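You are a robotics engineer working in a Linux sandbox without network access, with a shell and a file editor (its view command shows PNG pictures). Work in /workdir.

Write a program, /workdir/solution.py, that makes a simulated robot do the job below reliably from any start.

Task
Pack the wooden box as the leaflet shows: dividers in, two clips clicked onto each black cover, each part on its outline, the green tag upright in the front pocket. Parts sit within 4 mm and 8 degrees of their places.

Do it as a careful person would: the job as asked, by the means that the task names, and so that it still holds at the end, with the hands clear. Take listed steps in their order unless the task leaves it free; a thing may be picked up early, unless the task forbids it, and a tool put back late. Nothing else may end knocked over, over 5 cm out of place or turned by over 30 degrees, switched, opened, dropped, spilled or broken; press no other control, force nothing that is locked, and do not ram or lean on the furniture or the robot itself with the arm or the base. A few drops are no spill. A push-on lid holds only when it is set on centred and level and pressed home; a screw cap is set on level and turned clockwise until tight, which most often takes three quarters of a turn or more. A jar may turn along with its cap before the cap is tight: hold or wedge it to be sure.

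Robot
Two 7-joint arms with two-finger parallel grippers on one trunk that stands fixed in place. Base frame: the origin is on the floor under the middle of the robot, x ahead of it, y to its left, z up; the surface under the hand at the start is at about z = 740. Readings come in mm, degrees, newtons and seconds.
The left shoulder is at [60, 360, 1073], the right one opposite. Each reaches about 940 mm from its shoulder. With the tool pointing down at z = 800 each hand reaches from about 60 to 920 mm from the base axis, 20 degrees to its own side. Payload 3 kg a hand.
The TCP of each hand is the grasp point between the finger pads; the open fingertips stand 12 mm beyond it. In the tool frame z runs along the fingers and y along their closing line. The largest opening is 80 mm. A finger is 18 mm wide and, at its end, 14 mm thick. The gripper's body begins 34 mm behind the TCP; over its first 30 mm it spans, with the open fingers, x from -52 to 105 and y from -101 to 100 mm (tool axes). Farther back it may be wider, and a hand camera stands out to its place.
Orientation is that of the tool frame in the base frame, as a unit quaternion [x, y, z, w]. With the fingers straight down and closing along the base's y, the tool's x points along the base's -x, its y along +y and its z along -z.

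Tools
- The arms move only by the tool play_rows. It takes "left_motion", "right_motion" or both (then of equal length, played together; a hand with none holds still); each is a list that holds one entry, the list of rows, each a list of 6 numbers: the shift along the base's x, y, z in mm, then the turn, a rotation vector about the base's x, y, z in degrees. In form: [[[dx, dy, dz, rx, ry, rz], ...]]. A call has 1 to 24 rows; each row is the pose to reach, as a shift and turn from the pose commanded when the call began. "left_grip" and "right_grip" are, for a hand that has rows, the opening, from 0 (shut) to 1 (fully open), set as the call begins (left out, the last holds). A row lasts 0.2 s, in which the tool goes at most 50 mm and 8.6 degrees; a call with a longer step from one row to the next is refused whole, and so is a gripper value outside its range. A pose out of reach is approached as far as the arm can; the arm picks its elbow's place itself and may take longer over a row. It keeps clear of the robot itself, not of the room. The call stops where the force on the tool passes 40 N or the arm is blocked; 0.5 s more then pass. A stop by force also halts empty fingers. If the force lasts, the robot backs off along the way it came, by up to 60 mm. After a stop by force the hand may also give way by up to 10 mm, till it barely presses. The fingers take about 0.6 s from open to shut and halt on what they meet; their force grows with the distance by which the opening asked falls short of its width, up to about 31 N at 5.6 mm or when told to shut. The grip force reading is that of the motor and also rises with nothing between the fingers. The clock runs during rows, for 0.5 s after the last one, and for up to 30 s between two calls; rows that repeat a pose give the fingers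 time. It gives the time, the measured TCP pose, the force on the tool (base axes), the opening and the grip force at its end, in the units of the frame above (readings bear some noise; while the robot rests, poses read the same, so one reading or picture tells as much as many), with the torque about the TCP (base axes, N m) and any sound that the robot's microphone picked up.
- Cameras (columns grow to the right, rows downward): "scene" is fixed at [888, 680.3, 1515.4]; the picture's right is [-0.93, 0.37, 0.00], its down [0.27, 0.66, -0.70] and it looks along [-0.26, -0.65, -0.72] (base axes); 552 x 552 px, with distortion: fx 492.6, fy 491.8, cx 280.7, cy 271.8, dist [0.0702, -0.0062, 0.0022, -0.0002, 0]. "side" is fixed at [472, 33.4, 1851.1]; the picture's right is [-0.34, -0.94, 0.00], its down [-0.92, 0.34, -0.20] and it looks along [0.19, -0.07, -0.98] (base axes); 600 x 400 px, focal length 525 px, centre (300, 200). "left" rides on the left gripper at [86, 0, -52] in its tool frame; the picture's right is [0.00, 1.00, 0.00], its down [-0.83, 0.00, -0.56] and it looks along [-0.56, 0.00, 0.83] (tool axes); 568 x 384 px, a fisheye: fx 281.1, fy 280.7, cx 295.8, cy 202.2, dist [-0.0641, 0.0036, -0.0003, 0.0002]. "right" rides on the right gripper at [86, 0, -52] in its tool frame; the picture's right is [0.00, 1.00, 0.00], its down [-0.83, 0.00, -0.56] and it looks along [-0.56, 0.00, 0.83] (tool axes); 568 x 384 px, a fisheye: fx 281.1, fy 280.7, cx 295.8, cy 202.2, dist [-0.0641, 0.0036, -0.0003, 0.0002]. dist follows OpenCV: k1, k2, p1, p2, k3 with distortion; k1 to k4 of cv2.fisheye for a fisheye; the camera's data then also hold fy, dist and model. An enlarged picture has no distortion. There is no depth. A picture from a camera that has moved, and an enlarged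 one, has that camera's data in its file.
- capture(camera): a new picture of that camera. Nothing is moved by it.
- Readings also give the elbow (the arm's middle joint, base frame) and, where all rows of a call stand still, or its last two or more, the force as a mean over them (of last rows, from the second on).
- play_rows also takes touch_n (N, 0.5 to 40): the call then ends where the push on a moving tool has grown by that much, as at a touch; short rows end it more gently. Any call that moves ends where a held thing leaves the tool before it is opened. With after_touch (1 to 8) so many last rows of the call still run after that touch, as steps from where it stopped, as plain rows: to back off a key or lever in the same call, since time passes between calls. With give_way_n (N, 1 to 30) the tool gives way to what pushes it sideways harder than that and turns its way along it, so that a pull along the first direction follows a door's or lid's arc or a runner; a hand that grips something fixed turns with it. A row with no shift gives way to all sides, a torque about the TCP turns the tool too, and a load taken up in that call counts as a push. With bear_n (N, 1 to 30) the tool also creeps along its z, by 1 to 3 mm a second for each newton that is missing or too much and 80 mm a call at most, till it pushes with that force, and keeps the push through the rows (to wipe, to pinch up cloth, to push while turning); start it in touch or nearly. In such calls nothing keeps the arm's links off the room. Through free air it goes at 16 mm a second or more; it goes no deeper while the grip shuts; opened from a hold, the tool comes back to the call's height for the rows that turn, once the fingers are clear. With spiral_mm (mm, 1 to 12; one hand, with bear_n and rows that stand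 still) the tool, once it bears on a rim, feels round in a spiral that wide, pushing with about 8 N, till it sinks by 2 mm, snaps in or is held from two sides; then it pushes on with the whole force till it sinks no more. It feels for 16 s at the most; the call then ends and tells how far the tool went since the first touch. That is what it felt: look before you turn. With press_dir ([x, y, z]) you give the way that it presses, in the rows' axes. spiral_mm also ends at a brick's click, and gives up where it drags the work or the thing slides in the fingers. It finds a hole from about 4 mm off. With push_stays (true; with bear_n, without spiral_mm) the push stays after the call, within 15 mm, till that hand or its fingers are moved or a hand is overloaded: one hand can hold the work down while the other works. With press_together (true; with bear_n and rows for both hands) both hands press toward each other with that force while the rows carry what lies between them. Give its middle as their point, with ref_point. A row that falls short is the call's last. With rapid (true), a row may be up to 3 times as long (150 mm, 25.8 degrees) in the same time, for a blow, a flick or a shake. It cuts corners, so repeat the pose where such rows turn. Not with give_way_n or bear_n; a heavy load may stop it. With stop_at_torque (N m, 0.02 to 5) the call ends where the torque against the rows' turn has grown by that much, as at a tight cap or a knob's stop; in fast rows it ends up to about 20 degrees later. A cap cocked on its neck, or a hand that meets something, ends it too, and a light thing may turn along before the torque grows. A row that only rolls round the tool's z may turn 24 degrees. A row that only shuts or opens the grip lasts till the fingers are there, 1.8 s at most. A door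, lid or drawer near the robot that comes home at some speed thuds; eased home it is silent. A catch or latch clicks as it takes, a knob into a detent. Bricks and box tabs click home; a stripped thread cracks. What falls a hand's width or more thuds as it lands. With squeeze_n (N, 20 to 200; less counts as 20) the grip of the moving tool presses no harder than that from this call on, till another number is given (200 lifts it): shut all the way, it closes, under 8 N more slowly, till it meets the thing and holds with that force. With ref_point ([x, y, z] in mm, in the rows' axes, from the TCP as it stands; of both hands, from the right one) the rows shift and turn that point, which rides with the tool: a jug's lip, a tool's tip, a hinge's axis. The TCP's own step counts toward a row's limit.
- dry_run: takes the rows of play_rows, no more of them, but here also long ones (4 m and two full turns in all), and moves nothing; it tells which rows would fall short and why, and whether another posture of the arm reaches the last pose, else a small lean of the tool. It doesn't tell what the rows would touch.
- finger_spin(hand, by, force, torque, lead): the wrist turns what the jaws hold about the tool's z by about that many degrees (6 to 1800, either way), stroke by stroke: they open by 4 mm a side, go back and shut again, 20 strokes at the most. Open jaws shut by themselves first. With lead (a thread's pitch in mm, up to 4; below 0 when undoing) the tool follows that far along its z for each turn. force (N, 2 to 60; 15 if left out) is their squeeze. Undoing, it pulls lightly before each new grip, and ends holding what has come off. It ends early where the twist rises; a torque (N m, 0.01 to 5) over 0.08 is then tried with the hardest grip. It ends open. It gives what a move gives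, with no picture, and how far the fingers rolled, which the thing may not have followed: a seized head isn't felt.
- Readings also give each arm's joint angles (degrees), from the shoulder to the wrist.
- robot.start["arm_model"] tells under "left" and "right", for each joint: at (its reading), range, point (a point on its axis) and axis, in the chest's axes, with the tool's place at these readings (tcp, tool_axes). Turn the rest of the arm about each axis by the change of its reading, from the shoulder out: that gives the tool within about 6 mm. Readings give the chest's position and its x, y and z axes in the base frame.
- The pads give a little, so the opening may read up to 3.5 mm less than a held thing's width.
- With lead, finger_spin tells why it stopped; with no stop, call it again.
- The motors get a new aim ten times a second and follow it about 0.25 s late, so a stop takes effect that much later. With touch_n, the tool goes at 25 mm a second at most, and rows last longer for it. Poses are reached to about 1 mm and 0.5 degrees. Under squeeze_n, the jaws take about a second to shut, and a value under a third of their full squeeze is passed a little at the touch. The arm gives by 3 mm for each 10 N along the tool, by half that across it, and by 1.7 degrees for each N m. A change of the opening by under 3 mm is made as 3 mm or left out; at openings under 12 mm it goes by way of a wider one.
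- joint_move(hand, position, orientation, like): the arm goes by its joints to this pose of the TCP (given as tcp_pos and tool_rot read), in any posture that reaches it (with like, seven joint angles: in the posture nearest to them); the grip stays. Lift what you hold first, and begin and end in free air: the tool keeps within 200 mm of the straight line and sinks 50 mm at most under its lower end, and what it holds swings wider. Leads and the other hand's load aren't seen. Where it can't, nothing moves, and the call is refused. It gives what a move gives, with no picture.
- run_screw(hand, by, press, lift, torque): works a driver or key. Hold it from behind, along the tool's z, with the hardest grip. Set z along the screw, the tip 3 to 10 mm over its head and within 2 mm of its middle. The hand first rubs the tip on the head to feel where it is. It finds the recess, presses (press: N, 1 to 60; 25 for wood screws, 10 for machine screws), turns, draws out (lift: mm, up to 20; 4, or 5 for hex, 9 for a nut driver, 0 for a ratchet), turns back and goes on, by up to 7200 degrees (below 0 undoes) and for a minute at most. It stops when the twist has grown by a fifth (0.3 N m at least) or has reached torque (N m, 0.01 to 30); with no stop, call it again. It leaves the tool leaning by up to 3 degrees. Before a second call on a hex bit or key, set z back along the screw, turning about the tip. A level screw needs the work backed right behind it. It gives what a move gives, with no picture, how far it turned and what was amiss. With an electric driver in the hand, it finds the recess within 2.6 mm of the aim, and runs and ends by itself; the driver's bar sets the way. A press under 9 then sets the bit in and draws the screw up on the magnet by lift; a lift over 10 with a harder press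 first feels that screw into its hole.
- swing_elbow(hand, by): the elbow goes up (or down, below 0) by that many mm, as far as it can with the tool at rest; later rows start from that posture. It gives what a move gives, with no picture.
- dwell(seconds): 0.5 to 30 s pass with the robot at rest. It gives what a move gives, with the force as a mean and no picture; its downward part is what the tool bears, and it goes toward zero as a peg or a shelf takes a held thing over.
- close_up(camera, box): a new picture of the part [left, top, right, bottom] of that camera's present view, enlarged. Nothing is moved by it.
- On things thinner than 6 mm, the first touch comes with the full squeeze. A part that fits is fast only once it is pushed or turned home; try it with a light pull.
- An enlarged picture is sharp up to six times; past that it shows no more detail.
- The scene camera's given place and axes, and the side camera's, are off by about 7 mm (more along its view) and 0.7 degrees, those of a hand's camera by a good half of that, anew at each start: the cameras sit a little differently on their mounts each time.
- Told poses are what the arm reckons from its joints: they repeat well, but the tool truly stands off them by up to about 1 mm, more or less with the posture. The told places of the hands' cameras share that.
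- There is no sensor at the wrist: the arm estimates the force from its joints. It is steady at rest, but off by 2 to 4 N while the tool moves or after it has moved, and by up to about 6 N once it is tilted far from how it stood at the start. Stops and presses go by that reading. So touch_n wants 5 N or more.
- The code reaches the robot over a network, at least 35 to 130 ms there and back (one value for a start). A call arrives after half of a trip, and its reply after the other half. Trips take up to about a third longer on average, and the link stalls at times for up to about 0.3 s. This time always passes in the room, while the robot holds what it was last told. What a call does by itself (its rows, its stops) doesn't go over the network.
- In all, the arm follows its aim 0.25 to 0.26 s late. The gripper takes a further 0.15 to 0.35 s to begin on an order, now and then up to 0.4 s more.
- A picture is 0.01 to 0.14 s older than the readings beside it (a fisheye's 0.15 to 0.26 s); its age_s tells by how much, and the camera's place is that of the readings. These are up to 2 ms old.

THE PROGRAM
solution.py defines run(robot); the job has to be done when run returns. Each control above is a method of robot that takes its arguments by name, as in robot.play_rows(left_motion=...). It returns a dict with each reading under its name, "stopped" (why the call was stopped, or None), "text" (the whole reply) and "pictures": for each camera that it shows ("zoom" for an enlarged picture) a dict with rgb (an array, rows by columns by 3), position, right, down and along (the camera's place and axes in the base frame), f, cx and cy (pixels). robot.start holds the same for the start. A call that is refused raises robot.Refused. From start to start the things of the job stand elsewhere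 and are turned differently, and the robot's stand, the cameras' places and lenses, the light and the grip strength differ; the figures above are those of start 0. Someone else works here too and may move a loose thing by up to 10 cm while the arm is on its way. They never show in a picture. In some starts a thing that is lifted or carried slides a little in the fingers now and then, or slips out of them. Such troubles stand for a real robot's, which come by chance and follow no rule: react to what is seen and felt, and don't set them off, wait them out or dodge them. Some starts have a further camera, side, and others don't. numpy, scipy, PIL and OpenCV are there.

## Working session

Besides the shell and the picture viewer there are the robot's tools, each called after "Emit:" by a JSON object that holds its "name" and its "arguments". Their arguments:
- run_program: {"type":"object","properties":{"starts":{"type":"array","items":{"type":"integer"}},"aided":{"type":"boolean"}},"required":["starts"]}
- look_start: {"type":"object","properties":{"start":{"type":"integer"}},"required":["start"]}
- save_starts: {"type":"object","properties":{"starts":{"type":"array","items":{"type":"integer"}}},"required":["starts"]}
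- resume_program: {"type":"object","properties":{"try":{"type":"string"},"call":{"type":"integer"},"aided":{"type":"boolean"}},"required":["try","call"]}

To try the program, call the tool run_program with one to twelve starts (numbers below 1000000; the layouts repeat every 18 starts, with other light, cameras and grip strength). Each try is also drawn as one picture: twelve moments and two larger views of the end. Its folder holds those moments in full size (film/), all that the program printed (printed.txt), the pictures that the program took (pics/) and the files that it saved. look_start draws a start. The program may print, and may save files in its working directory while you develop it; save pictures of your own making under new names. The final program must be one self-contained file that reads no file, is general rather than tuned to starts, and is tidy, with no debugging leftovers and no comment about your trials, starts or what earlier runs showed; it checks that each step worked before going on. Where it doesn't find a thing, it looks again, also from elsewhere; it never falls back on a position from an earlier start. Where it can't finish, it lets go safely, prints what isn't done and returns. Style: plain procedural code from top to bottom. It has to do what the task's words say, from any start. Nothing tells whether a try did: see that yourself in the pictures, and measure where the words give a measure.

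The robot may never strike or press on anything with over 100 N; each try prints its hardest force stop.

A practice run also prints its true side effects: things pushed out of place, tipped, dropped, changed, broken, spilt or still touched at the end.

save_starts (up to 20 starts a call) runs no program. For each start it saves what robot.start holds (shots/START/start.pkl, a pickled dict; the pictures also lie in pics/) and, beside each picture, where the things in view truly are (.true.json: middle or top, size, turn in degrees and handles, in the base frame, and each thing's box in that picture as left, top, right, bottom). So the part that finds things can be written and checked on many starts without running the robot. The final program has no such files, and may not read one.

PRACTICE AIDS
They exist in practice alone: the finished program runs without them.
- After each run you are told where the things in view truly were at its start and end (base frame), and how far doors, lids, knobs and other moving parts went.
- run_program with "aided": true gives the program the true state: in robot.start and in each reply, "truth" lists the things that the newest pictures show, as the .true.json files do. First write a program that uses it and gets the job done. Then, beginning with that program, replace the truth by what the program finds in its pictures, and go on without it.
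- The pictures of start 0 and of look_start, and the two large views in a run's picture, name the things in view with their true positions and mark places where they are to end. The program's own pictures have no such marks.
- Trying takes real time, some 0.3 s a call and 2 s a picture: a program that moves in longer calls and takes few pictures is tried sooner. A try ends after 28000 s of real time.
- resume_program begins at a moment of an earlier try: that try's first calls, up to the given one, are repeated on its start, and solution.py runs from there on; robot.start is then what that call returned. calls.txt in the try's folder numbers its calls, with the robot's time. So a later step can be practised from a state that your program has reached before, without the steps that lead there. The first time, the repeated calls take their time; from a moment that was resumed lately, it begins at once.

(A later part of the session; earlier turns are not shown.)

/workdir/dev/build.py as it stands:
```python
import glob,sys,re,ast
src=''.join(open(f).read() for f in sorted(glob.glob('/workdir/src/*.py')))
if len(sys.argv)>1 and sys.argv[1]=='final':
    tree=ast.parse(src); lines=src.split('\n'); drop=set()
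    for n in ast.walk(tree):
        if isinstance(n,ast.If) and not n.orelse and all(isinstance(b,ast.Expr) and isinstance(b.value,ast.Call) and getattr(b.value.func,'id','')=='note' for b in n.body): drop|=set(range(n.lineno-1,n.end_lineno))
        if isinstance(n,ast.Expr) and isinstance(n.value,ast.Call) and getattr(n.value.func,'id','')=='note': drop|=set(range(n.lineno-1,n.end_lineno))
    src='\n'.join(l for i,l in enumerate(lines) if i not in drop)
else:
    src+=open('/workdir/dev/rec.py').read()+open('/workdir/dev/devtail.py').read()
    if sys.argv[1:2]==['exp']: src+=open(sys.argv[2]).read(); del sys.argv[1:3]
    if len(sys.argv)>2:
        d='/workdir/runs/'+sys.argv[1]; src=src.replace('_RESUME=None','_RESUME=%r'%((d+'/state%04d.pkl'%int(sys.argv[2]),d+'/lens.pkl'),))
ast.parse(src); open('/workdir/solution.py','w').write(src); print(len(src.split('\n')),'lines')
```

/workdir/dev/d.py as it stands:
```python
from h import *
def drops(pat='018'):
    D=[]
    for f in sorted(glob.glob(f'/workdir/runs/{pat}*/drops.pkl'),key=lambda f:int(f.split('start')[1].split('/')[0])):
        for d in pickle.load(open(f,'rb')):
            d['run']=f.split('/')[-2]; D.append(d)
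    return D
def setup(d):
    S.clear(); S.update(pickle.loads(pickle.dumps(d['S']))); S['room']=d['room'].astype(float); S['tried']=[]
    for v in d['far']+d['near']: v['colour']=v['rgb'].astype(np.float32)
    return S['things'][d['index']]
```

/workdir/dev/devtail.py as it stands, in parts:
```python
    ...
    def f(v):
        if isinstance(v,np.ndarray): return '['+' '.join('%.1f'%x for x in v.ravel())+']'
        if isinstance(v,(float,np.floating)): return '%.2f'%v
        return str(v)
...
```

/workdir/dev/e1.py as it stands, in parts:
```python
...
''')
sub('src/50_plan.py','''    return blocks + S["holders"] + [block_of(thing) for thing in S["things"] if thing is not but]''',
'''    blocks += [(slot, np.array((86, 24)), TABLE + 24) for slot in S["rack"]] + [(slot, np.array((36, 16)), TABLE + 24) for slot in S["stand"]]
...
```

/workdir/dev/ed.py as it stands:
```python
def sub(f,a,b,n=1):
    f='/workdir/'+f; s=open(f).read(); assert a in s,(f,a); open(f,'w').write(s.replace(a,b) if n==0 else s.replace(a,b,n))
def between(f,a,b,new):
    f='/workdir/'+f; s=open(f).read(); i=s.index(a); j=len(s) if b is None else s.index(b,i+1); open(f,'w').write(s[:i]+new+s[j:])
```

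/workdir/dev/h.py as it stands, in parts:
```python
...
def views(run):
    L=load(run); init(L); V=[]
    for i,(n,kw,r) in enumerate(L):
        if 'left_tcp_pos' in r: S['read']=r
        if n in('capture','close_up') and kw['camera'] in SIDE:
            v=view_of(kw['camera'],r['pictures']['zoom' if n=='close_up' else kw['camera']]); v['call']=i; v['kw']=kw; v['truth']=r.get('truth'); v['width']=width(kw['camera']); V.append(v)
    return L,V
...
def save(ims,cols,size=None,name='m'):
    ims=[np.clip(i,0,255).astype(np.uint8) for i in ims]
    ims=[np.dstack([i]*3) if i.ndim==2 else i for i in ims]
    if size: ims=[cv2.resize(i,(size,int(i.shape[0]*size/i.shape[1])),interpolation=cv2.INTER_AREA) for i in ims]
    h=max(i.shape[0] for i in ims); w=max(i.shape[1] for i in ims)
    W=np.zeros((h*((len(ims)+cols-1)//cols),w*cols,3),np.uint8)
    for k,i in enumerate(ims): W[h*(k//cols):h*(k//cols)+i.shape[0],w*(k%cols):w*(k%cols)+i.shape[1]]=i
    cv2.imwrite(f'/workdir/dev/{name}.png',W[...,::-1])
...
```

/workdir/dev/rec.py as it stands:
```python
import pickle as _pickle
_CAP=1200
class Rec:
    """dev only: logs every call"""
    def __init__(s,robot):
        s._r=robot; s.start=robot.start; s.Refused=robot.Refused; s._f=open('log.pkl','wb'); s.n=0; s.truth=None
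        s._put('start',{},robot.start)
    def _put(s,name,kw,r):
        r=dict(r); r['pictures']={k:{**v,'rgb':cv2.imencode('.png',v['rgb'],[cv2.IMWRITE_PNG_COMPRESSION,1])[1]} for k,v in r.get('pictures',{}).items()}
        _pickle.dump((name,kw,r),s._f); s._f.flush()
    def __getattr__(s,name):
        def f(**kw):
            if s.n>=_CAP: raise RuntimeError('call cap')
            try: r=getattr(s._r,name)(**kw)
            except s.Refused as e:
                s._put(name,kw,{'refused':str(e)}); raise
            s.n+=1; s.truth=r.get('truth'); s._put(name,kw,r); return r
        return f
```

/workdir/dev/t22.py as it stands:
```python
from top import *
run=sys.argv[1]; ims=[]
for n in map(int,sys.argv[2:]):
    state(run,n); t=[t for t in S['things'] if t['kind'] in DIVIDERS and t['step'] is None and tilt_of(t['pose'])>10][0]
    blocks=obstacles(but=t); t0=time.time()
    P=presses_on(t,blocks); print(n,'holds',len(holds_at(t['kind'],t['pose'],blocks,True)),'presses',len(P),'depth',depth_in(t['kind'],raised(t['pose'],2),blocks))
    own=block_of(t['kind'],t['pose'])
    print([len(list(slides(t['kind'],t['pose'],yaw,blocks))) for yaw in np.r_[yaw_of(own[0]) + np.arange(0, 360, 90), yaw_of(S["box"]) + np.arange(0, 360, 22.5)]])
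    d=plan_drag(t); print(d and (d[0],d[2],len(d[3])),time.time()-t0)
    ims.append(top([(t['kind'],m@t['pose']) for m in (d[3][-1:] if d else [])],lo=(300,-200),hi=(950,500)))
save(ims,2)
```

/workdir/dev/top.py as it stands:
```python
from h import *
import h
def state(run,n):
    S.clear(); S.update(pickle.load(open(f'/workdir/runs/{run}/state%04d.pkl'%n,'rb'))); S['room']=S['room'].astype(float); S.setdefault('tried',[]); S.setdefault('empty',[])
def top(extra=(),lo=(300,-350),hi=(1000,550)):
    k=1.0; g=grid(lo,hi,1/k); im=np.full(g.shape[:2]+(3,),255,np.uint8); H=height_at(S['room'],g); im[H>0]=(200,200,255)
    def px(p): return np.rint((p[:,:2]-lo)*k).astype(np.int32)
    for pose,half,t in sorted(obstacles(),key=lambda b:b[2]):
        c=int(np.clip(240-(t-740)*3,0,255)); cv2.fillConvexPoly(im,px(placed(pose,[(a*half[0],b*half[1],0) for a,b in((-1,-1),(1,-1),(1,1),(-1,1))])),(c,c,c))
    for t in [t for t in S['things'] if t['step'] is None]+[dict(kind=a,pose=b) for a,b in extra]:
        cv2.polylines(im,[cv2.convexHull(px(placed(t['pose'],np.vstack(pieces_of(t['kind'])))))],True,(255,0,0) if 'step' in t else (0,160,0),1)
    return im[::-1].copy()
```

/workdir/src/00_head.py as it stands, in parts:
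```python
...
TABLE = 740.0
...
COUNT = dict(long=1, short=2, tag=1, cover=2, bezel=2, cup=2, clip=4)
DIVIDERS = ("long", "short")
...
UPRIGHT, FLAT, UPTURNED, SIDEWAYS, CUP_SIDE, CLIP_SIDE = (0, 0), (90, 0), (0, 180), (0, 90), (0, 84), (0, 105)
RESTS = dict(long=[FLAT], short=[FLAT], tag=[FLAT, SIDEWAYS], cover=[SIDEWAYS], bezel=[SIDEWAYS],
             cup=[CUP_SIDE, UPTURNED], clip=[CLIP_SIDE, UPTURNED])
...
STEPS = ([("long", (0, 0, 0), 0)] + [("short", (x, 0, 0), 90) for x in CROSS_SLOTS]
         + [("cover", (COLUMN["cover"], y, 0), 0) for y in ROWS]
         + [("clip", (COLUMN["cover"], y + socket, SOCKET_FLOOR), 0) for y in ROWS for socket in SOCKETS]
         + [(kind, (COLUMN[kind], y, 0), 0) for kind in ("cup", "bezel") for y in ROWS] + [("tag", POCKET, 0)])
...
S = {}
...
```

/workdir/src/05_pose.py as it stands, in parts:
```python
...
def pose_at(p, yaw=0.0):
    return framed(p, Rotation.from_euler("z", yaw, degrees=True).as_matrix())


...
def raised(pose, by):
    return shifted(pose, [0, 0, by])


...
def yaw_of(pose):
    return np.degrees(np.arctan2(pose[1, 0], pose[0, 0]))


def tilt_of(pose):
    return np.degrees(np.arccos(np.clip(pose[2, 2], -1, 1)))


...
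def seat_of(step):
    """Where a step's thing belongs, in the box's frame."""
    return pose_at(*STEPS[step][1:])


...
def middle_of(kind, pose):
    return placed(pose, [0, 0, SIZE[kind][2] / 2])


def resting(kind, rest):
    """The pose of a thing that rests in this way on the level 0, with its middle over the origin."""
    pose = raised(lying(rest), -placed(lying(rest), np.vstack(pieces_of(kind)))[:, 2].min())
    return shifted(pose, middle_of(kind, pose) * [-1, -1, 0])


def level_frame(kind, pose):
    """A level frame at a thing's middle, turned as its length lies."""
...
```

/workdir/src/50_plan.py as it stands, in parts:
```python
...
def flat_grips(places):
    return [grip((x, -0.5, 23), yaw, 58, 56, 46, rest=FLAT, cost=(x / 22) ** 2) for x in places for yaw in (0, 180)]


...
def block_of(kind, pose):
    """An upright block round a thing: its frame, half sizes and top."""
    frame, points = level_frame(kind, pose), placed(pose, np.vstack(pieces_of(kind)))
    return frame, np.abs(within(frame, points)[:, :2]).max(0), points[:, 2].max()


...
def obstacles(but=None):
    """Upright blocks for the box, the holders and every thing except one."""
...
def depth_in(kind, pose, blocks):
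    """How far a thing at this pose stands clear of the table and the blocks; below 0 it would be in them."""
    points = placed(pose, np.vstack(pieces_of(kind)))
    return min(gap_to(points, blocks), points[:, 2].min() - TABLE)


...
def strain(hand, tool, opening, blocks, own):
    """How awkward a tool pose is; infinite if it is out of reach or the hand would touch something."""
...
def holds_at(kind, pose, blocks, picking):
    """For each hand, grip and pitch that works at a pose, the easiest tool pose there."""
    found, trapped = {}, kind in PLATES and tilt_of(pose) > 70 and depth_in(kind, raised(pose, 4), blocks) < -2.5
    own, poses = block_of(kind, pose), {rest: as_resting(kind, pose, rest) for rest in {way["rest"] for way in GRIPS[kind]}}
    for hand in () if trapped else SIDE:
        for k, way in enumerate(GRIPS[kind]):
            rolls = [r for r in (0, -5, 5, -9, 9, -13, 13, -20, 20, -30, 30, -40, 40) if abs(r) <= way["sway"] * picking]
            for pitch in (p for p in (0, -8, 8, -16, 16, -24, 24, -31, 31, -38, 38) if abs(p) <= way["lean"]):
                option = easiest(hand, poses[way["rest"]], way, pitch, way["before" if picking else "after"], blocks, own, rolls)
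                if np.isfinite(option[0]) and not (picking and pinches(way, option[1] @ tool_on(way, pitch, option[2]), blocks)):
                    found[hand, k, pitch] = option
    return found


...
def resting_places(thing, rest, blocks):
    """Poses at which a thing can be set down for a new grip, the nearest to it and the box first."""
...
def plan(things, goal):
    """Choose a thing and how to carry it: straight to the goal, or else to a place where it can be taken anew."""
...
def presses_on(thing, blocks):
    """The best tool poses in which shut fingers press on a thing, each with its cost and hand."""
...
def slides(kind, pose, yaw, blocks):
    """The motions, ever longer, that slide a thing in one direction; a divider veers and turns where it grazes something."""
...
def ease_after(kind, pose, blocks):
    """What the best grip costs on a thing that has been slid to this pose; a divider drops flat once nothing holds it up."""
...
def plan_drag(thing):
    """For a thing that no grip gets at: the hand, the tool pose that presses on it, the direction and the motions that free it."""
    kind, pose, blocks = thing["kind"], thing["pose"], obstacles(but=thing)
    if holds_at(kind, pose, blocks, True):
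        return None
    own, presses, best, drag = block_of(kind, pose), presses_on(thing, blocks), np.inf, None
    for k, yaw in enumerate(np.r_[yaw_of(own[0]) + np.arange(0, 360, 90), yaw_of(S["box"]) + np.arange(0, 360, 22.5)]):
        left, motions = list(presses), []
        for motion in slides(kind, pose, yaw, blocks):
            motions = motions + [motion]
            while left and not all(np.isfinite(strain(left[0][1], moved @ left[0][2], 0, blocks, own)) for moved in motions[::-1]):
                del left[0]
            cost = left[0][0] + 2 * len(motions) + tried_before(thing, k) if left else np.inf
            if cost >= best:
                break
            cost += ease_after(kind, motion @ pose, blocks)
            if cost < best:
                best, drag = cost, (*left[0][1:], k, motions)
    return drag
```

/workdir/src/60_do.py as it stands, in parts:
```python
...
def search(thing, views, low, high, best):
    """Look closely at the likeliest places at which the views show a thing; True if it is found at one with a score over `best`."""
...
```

View /workdir/dev/m.png

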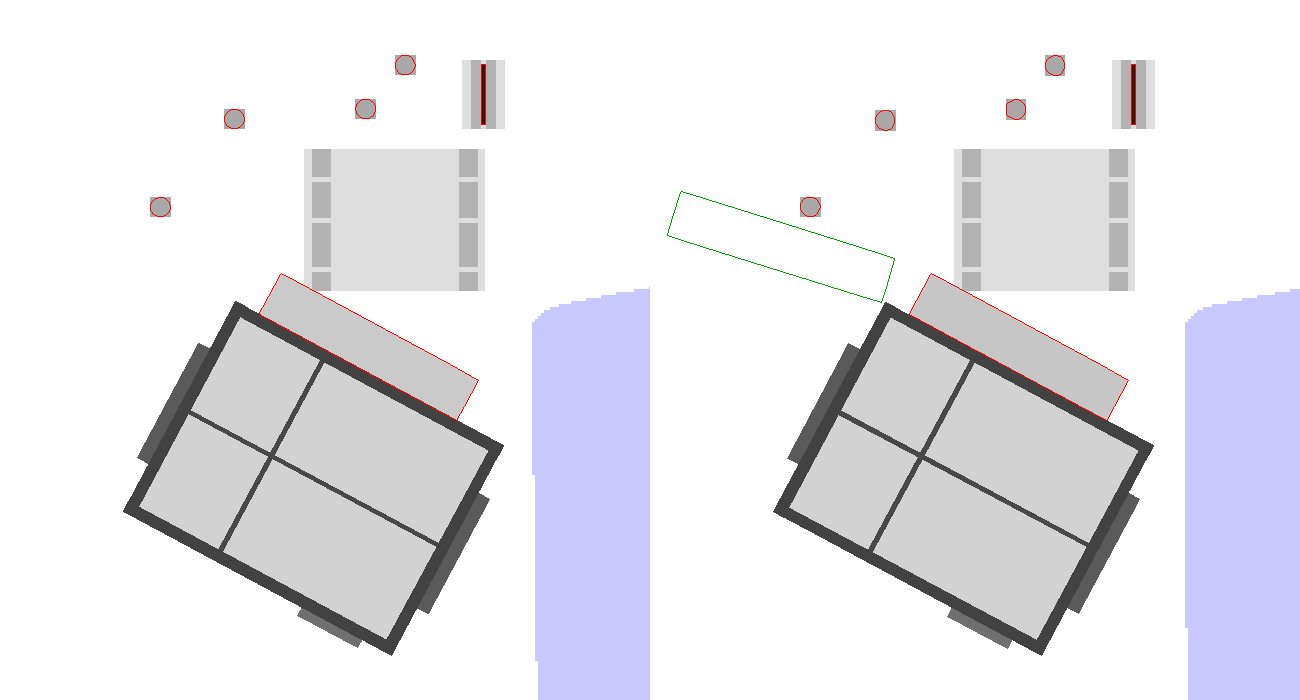

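```bash
cd /workdir/dev && cat > t23.py <<'E'
from top import *
state('026_start19',211); t=[t for t in S['things'] if t['kind'] in DIVIDERS and t['step'] is None and tilt_of(t['pose'])>10][0]
blocks=obstacles(but=t); kind,pose=t['kind'],t['pose']; own=block_of(kind,pose); P=presses_on(t,blocks)
Y=np.r_[yaw_of(own[0]) + np.arange(0, 360, 90), yaw_of(S["box"]) + np.arange(0, 360, 22.5)]
for k in (0,2,13):
    left=list(P); M=[]
    for m in slides(kind,pose,Y[k],blocks):
        M.append(m)
        while left and not all(np.isfinite(strain(left[0][1], moved @ left[0][2], 0, blocks, own)) for moved in M[::-1]): del left[0]
        fr=level_frame(kind,m@pose); flat=pose_at([*fr[:2, 3], TABLE], yaw_of(fr)) @ resting(kind, FLAT)
        print(k,len(M),len(left),middle_of(kind,m@pose),ease_after(kind,m@pose,blocks),depth_in(kind,raised(flat,2),blocks),len(holds_at(kind,flat,blocks,True)))
E
python t23.py
```

```text
0 1 112 [679.18 148.89 746.28] inf -0.5675775995656167 0
0 2 112 [689.04 143.57 746.28] inf -2.605996205529948 0
0 3 112 [698.9  138.25 746.28] inf -2.498258573855729 0
0 4 112 [708.76 132.94 746.28] inf 1.5664672767386634 0
0 5 112 [718.61 127.62 746.28] inf 1.559715400119444 0
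0 6 112 [728.47 122.3  746.28] inf 1.5529635234999972 0
0 7 112 [738.33 116.99 746.28] inf 1.5462116468807778 0
0 8 112 [748.19 111.67 746.28] inf 1.556339461809685 0
0 9 112 [758.04 106.36 746.28] inf 1.5495875851902952 0
0 10 112 [767.9  101.04 746.28] inf 1.5597154001192735 0
0 11 110 [777.76  95.72 746.28] inf 1.552963523499912 0
0 12 110 [787.62  90.41 746.28] inf 1.5462116468804794 0
0 13 100 [797.48  85.09 746.28] inf 1.5563394618094861 0
0 14 100 [807.33  79.77 746.28] inf 1.549587585190082 0
0 15 100 [817.19  74.46 746.28] inf 1.5597154001192308 0
0 16 100 [827.05  69.14 746.28] inf 1.552963523499912 0
0 17 100 [836.91  63.82 746.28] inf 1.5462116468806784 0
0 18 100 [846.76  58.51 746.28] inf 1.5563394618096709 0
0 19 43 [856.62  53.19 746.28] inf 1.5495875851904088 0
0 20 0 [866.48  47.87 746.28] inf 1.5597154001194866 0
0 21 0 [876.34  42.56 746.28] inf 1.5529635235002388 0
0 22 0 [886.19  37.24 746.28] inf 1.546211646880863 0
0 23 0 [896.05  31.92 746.28] inf 1.5563394618099409 0
0 24 0 [905.91  26.61 746.28] inf 1.5495875851905794 0
2 1 112 [658.52 157.76 746.28] inf -1.8324367982870768 0
2 2 112 [649.61 164.84 746.28] inf -2.4982585738557574 0
2 3 112 [639.75 170.15 746.28] inf -3.4445806436262103 0
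2 4 112 [629.9  175.47 746.28] inf -1.431112693694633 0
2 5 112 [620.04 180.79 746.28] inf -3.077903462380487 0
2 6 112 [609.23 184.34 746.28] inf -1.8324367982869632 0
2 7 112 [600.32 191.42 746.28] inf -2.4982585738558143 3
2 8 112 [590.46 196.74 746.28] inf -4.0 3
2 9 112 [579.66 200.29 746.28] inf -0.42538622501535883 6
2 10 112 [570.75 207.37 746.28] inf -3.259972880046881 6
2 11 112 [560.89 212.69 746.28] inf -2.798209306068401 7
13 1 112 [657.93 160.53 746.28] inf -1.1826330030301015 0
13 2 112 [647.18 165.62 746.28] inf -3.285839789515812 0
13 3 112 [636.44 170.72 746.28] inf -0.8780376684161979 0
13 4 112 [625.69 175.81 746.28] inf -2.0859214331592426 0
13 5 110 [615.25 183.9  746.28] inf -2.507567710557204 0
13 6 110 [604.3  187.   746.28] inf -1.8808692376077438 0
13 7 110 [593.85 195.08 746.28] inf -2.6726019839181525 3
13 8 110 [583.11 200.18 746.28] inf -3.665549363666493 3
13 9 110 [572.36 205.27 746.28] inf -1.1613044200109819 6
13 10 110 [561.62 210.37 746.28] inf -2.465631007309838 4
```

```bash
cd /workdir && cat > /tmp/e3.py <<'E'
import sys; sys.path.insert(0,'/workdir/dev')
from ed import *
sub('src/50_plan.py','yaw, 58, 56, 46, rest=FLAT, cost=(x / 22) ** 2)','yaw, 58, 56, 46, 0, 20, rest=FLAT, cost=(x / 22) ** 2)')
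sub('src/50_plan.py','''            rolls = [r for r in (0, -5, 5, -9, 9, -13, 13, -20, 20, -30, 30, -40, 40) if abs(r) <= way["sway"] * picking]
''','''            sway = min(way["sway"], abs(tilt_of(pose) - 90) + 2) * picking
            rolls = [r for r in (0, -5, 5, -9, 9, -13, 13, -20, 20, -30, 30, -40, 40) if abs(r) <= sway]
''')
sub('src/50_plan.py','''    own, presses, best, drag = block_of(kind, pose), presses_on(thing, blocks), np.inf, None
''','''    own, presses, best, drag = block_of(kind, pose), presses_on(thing, blocks), np.inf, None
    free = middle_of(kind, next(resting_places(thing, RESTS[kind][0], blocks), pose))
''')
sub('src/50_plan.py','''            cost += ease_after(kind, motion @ pose, blocks)
''','''            cost += min(ease_after(kind, motion @ pose, blocks), 500 + np.linalg.norm(middle_of(kind, motion @ pose) - free))
''')
sub('src/50_plan.py','''the direction and the motions that free it."""''','''the direction and the motions toward free room."""''')
E
python /tmp/e3.py; cd dev; python t22.py 026_start19 158 183 211 287; cat > t24.py <<'E'
from top import *
import glob
state('022_start151',min(int(f[-8:-4]) for f in glob.glob('/workdir/runs/022_start151/state*')))
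for kind in COUNT:
    for rest in RESTS[kind]+([UPTURNED] if kind in('cover','bezel') else []):
        t=[t for t in S['things'] if t['kind']==kind][0]; keep=t['pose']; t['pose']=pose_at([420,100,TABLE],30)@resting(kind,rest)
        step=[k for k in range(len(STEPS)) if STEPS[k][0]==kind][0]
        j=plan([t],S['box']@seat_of(step)); print(kind,rest,j and (j['key'],round(j['cost']),'meeting' in j and j['meeting'][0])); t['pose']=keep
E
python t24.py
```

```text
158 holds 0 presses 112 depth -0.9232578642690896
[24, 1, 7, 0, 24, 24, 24, 1, 1, 1, 2, 7, 7, 6, 0, 0, 0, 0, 0, 24]
('left', 6, 24) 47.546637296676636
183 holds 0 presses 112 depth -0.1610606459938566
[24, 0, 9, 0, 24, 24, 24, 0, 0, 0, 1, 9, 10, 8, 0, 0, 0, 0, 0, 24]
('left', 6, 20) 32.327839612960815
211 holds 0 presses 112 depth -0.3139062301730746
[24, 0, 11, 0, 24, 24, 24, 1, 0, 0, 2, 10, 11, 10, 0, 0, 0, 0, 0, 24]
('left', 11, 9) 30.61666202545166
287 holds 0 presses 112 depth -0.007072073010803592
[24, 0, 24, 0, 24, 24, 24, 1, 0, 0, 1, 10, 11, 24, 0, 0, 0, 0, 0, 24]
('left', 13, 22) 47.465558767318726
long (90, 0) (('right', 10, 0), 73, ('left', 1, 0))
short (90, 0) (('right', 7, 0), 71, ('left', 0, 0))
tag (90, 0) (('left', 2, 0), 122, False)
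tag (0, 90) (('right', 6, 0), 62, ('left', 1, 0))
cover (0, 90) None
cover (0, 180) None
bezel (0, 90) (('left', 6, 0), 123, False)
bezel (0, 180) None
cup (0, 84) (('left', 8, 0), 124, False)
cup (0, 180) (('left', 10, 0), 62, ('right', 0, 0))
clip (0, 105) (('right', 1, 0), 62, ('left', 0, 0))
clip (0, 180) (('left', 3, 0), 62, ('right', 0, 0))
```

```bash
cd /workdir && python - <<'E'
import glob,re,collections
D=collections.defaultdict(list)
for f in sorted(glob.glob('runs/0*/notes.txt')):
    pend=None
    for l in open(f):
        m=re.search(r'(INJECT|LOST) (\w+)',l)
        if m: pend=m.group(2)
        m=re.search(r'truth (True|False) (\w+) \[(.*?)\].*tilt (\d+)',l)
        if m and pend==m.group(2):
            D[pend].append((int(m.group(4)),int(float(m.group(3).split()[2])))); pend=None
for k,v in D.items(): print(k,len(v),sorted(v))
E
```

```text
long 27 [(0, 763), (0, 769), (0, 769), (0, 769), (0, 769), (0, 769), (0, 769), (5, 777), (10, 798), (10, 798), (57, 754), (80, 790), (89, 779), (90, 742), (90, 742), (90, 762), (90, 800), (90, 800), (90, 800), (93, 779), (96, 781), (96, 781), (97, 785), (98, 781), (101, 786), (103, 792), (106, 789)]
short 41 [(0, 763), (0, 763), (0, 767), (0, 769), (0, 769), (0, 769), (0, 769), (0, 769), (0, 769), (0, 773), (0, 783), (0, 783), (0, 783), (0, 783), (1, 820), (8, 769), (10, 763), (12, 798), (13, 801), (20, 762), (90, 742), (90, 742), (90, 742), (90, 742), (90, 742), (90, 762), (90, 762), (90, 798), (90, 798), (90, 798), (90, 798), (90, 798), (90, 799), (90, 800), (90, 800), (91, 755), (99, 745), (107, 749), (118, 753), (119, 760), (120, 759)]
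clip 12 [(0, 752), (0, 752), (0, 758), (0, 762), (0, 810), (105, 748), (105, 748), (105, 748), (105, 748), (105, 754), (105, 758), (105, 758)]
cover 4 [(0, 747), (0, 747), (2, 805), (90, 771)]
cup 3 [(0, 755), (0, 755), (0, 755)]
bezel 3 [(0, 748), (0, 748), (13, 799)]
tag 4 [(0, 772), (0, 778), (90, 742), (100, 756)]
```

```bash
cd /workdir && grep -l "truth .* cover .*tilt 90" runs/0*/notes.txt; f=$(grep -l "truth .* cover .*tilt 90" runs/0*/notes.txt | head -1); grep -n -B6 -A14 "truth .* cover .*tilt 90" $f | grep -v "anyhow\|way up" | cut -c1-170 | head -40; cat dev/x3.py
```

```text
runs/021_start7/notes.txt
642:#597   truth False cover [658.0 -197.0 771.0] err [46.2 67.0 46.1] tilt 90 4.59 box [-3.3 -11.3 67.1]
643-#626 box [-0.1 0.4 -0.0] 0.72 0.85
644-#626 things [('tag', 784, 405, 91), ('bezel', 543, -359, 104), ('bezel', 687, -347, 73), ('cup', 489, -86, 8), ('cup', 591, -441, 110), ('clip', 551, 330, 0), ('clip'
--
686:#661   truth False cover [658.0 -197.0 771.0] err [57.2 63.4 -13.5] tilt 90 0.00 box [0.0 0.0 7.5]
687-#662 straighten left [57.8, 23.9, -94.7, 123.2, 27.6, 62.1, 41.6]
688-#663 straightened left [11.1, -7.0, -6.3, 129.6, 0.1, 67.4, 4.6] None
689-#690 box [0.0 0.3 0.0] 0.73 0.71
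690-#690 things [('tag', 785, 405, 90), ('bezel', 543, -359, 104), ('bezel', 687, -347, 73), ('cup', 489, -86, 7), ('cup', 591, -440, 110), ('clip', 627, 427, 0), ('clip'
--
735:#725   truth False cover [658.0 -197.0 771.0] err [57.2 63.6 -13.5] tilt 90 0.00 box [0.0 0.0 7.5]
736-#726 straighten left [32.8, 36.9, -87.7, 114.5, 39.8, 69.4, 34.7]
737-#727 straightened left [9.3, -7.1, -4.4, 129.8, 0.0, 67.2, 4.9] None
738-#754 box [0.1 -0.8 -0.0] 0.70 0.89
739-#754 things [('tag', 785, 406, 91), ('bezel', 544, -358, 104), ('bezel', 688, -348, 72), ('cup', 592, -440, 110), ('cup', 489, -86, 8), ('clip', 627, 427, 0), ('clip'
--
781:#789   truth False cover [658.0 -197.0 771.0] err [57.3 62.8 -13.5] tilt 90 0.00 box [0.0 0.0 7.5]
782-#790 straighten left [38.4, 40.2, -97.1, 122.3, 43.0, 70.1, 30.9]
783-#791 straightened left [8.6, -7.0, -3.9, 129.5, 0.4, 67.7, 4.8] None
784-#818 box [0.0 0.5 -0.0] 0.71 0.85
785-#818 things [('tag', 785, 405, 91), ('bezel', 544, -359, 104), ('bezel', 687, -347, 72), ('cup', 591, -440, 110), ('cup', 489, -86, 8), ('clip', 628, 426, 0), ('clip'
--
819-#843 straightened left [8.1, -7.2, -3.3, 129.9, 0.6, 67.0, 4.6] None
825:#853   truth False cover [658.0 -197.0 771.0] err [57.3 63.3 -13.5] tilt 90 0.00 box [0.0 0.0 7.5]
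826-#854 straighten left [57.3, 24.9, -94.7, 123.1, 28.7, 62.4, 40.7]
827-#855 straightened left [7.5, -7.0, -2.8, 129.6, 0.5, 67.5, 4.5] None
828-#882 box [-0.0 0.0 0.1] 0.73 0.71
829-#882 things [('tag', 785, 405, 90), ('bezel', 543, -359, 104), ('bezel', 687, -347, 73), ('cup', 489, -86, 7), ('cup', 591, -440, 110), ('clip', 551, 330, 0), ('clip'
--
867:#917   truth False cover [658.0 -197.0 771.0] err [57.3 63.4 -13.5] tilt 90 0.00 box [0.0 0.0 7.5]
868-#934 straighten right [-61.0, -22.2, 47.8, 137.4, 14.5, 68.5, -23.3]
869-#935 straightened right [4.3, -6.9, 0.2, 129.6, 1.1, 67.5, 4.0] None
870-#948 box [0.0 -0.3 -0.0] 0.69 0.89
871-#948 things [('tag', 784, 406, 91), ('bezel', 543, -358, 104), ('bezel', 687, -348, 72), ('cup', 592, -440, 110), ('cup', 488, -86, 8), ('clip', 628, 426, 0), ('clip'
--
905-#973 straightened left [10.3, -7.1, -5.4, 129.7, 0.1, 67.5, 4.9] None
911:#983   truth False cover [658.0 -197.0 771.0] err [57.3 63.1 -13.5] tilt 90 0.00 box [0.0 0.0 7.5]
912-#984 straighten left [55.8, 25.3, -93.6, 122.6, 28.7, 62.0, 40.7]
913-#985 straightened left [8.0, -7.1, -3.2, 129.8, 0.5, 67.3, 4.3] None

_travel=travel; _drop={}
_P=dict(clip=0.55,cup=0.6,long=0.4,short=0.35,tag=0.8,cover=0.25,bezel=0.25)
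def travel(hand,pose):
    load=load_of(hand)
    if load and not load['thing'].get('tried') and not _RESUME:
        if 'rng' not in _drop: _drop['rng']=np.random.default_rng(int(S['box'][0,3]*1000))
        rng=_drop['rng']; load['thing']['tried']=True
        if rng.random()<_P[load['thing']['kind']]:
            start=S['aim'][hand]; level=max(start[2,3],pose[2,3]); ends=[raised(e,level-e[2,3]) for e in(start,pose)]
            lift=clear_height(hand,between(hand,*ends,12)+ends); ends=[in_reach(hand,raised(e,lift)) for e in ends]
            rows=between(hand,start,ends[0],20)+between(hand,*ends,35); n=len(rows); rows+=[rows[-1]]*4
            k=int(rng.integers(0,n))
            if k: play(hand,rows[:k])
            note('INJECT',load['thing']['kind'],k,n)
            play(hand,rows[k:k+4],**{hand+'_grip':max(0,load['way']['span']+(9 if load['way']['hold']==0 else -9))/80})
    return _travel(hand,pose)
_search=search
def search(thing,views,low,high,best):
    r=_search(thing,views,low,high,best); k=thing['kind']
    T=[t for t in S['robot'].truth or [] if k in t['name']]
    if T:
        p=middle_of(k,thing['pose']); t=min(T,key=lambda t:np.linalg.norm(p-t['centre']))
        note('  truth',r,k,np.array(t['centre']),'err',p-t['centre'],'tilt',t['tilt'],tilt_of(thing['pose']),'box',within(S['box'],p))
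    return r
_run2=_run
def _run(robot):
    _drop.clear(); _run2(robot)
```

```bash
cd /workdir/dev && cat t10.py t13.py | head -70; cat > t25.py <<'E'
from top import *
L,V=views('021_start7')
W=[v for v in V if 560<v['call']<600]
print([(v['call'],v['kw'].get('box') is not None) for v in W])
print([t for t in W[-1]['truth'] if 'cover' in t['name'] or 'box' in t['name']])
save([v['rgb'] for v in W[:6]],3,500)
E
python t25.py
```

```text
from d import *
import h,d as dm
from multiprocessing import Pool
D=drops()
def one(i):
    d=D[i]; thing=setup(d); k=d['kind']; c=np.array(d['t']['centre']); t0=time.time(); out='%d %s tilt %d z %d:'%(i,k,d['t']['tilt'],c[2]); log=[]
    h.note=lambda *a,**kw: log.append(' '.join(str(np.round(x,2)) if isinstance(x,(float,np.ndarray)) else str(x) for x in a[1:]))
    p=d['p'][:2]; p=c[:2]+np.clip(p-c[:2],-140,140)
    res={}
    for name,V,m,r in(('far',d['far'],p,170),('near',d['near'],c[:2]+4,20)):
        if len(sys.argv)>2 and name not in sys.argv[2]: continue
        F=h.find_anyhow(thing,V,m-r,m+r); res[name]=F
        E=[np.linalg.norm(middle_of(k,P)-c) for q,P in F]
        rank=[j for j,e in enumerate(E) if e<20]
        out+=' %s rank %s'%(name,rank[:1])+(' q%.2f e%.1f tilt%d'%(F[rank[0]][0],E[rank[0]],tilt_of(F[rank[0]][1])) if rank else '')
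        wrong=[q for (q,P),e in zip(F,E) if e>=20 or abs(tilt_of(P)-d['t']['tilt'])>25]
        out+=' wrong %.2f |'%max(wrong,default=0)
        bad=not F or E[0]>(20 if name=='far' else 3) or (name=='near' and (abs(tilt_of(F[0][1])-d['t']['tilt'])>8 or F[0][0]<0.55))
        if bad: out+='BAD'
    if 'v' in sys.argv[-1]: out+=' true '+str(c)+'\n  '+'\n  '.join(log)
    return out+' %.0fs'%(time.time()-t0),res
if __name__=='__main__':
    cv2.setNumThreads(1)
    I=eval(sys.argv[1]); R={}
    with Pool(2) as P:
        for i,(o,res) in zip(I,P.imap(one,I)):
            R[i]=res
            if 'BAD' in o or len(I)<25: print(o,flush=True)
    pickle.dump(R,open('/tmp/res.pkl','wb'))
from d import *
import h
from multiprocessing import Pool
D=drops(*sys.argv[3:4]); R=pickle.load(open(sys.argv[2] if len(sys.argv)>2 else '/tmp/res_near.pkl','rb'))
def describe(p):
    return '%s g%d p%d r%d %s c%d'%(p['hand'][0].upper(),p['key'][1],p['pitch'],p['roll'],'direct' if 'direct' in p else ('over>%s g%d '%(p['meeting'][0][0][0].upper(),p['meeting'][0][1]) if 'meeting' in p else 'aside')+'(%d,%d)'%tuple(p['end'][:2,3]),p['cost'])
def one(i):
    d=D[i]; thing=setup(d); k=d['kind']; c=np.array(d['t']['centre']); t0=time.time(); out='%d %s tilt %d z %d box %s:'%(i,k,d['t']['tilt'],c[2],within(S['box'],c)[:2].round())
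    S['things']=[t for t in S['things'] if t is thing or not t.get('gone')]
    thing['pose']=R[i]['near'][0][1]
    step=[s for s in steps_left() if STEPS[s][0]==k][0]
    try: goal=goal_of(step)
    except ValueError: goal=S['box']@seat_of(step)
    for it in range(5):
        p=plan([thing],goal)
        if p:
            out+=' | '+describe(p); thing['pose']=p['end']
            if 'direct' in p: break
        else:
            w=plan_drag(thing)
            if not w: out+=' | NONE'; break
            out+=' | drag %s %s %s'%(w[0][0].upper(),angles(w[0],w[1]).round(),change_of(w[1],w[3][-1]@w[1])[[0,1,5]].round()); thing['pose']=w[3][-1]@thing['pose']
    return out+' %.0fs'%(time.time()-t0),it
if __name__=='__main__':
    cv2.setNumThreads(1); I=eval(sys.argv[1]); n=0
    with Pool(2) as P:
        for o,it in P.imap(one,I):
            if it or 'NONE' in o or len(I)<20 or ' r0' not in o: print(o,flush=True)
            else: n+=1
    print(n,'direct')
[(564, False), (566, False), (568, False), (571, True), (573, True), (575, True), (577, True), (581, True), (583, True), (585, True), (587, True), (591, True), (593, True), (595, True), (597, True)]
[{'name': 'wooden set box', 'centre': [711.0, -133.0, 769.0], 'size': [330.0, 247.0, 58.0], 'yaw': -94.0, 'tilt': 0, 'foot_top_z': [740.0, 798.0]}, {'name': 'black trim cover', 'centre': [658.0, -197.0, 771.0], 'size': [42.0, 96.0, 15.0], 'yaw': -90.0, 'tilt': 90, 'foot_top_z': [750.0, 792.0]}, {'name': 'black trim cover', 'centre': [666.0, -34.0, 757.0], 'size': [42.0, 96.0, 15.0], 'yaw': -94.0, 'tilt': 0, 'foot_top_z': [750.0, 765.0]}, {'name': 'white cover clip', 'centre': [437.0, 352.0, 752.0], 'size': [20.0, 19.0, 24.0], 'yaw': -86.0, 'tilt': 0, 'foot_top_z': [740.0, 764.0]}, {'name': 'white cover clip', 'centre': [560.0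, 426.0, 752.0], 'size': [20.0, 19.0, 24.0], 'yaw': -176.0, 'tilt': 0, 'foot_top_z': [740.0, 764.0]}, {'name': 'white cover clip', 'centre': [550.0, 331.0, 752.0], 'size': [20.0, 19.0, 24.0], 'yaw': -64.0, 'tilt': 0, 'foot_top_z': [740.0, 764.0]}, {'name': 'white cover clip', 'centre': [628.0, 427.0, 752.0], 'size': [20.0, 19.0, 24.0], 'yaw': -84.0, 'tilt': 0, 'foot_top_z': [740.0, 764.0]}]
```

View /workdir/dev/m.png

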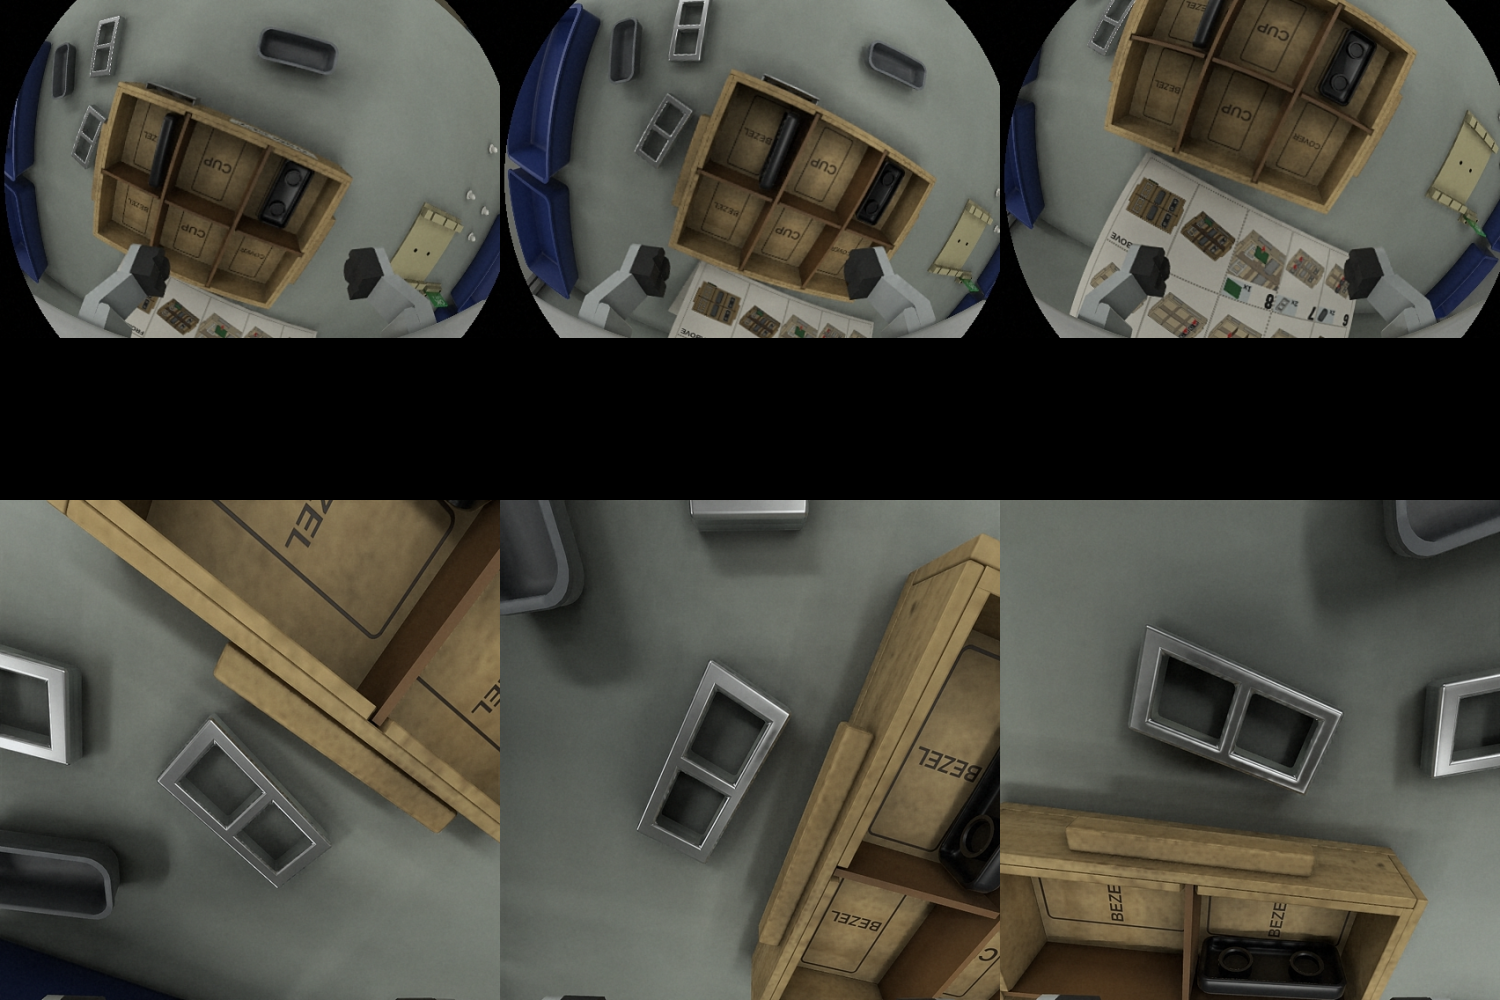

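```bash
cd /workdir && python dev/build.py && cp -r src old/src_027
```

```text
2151 lines
```

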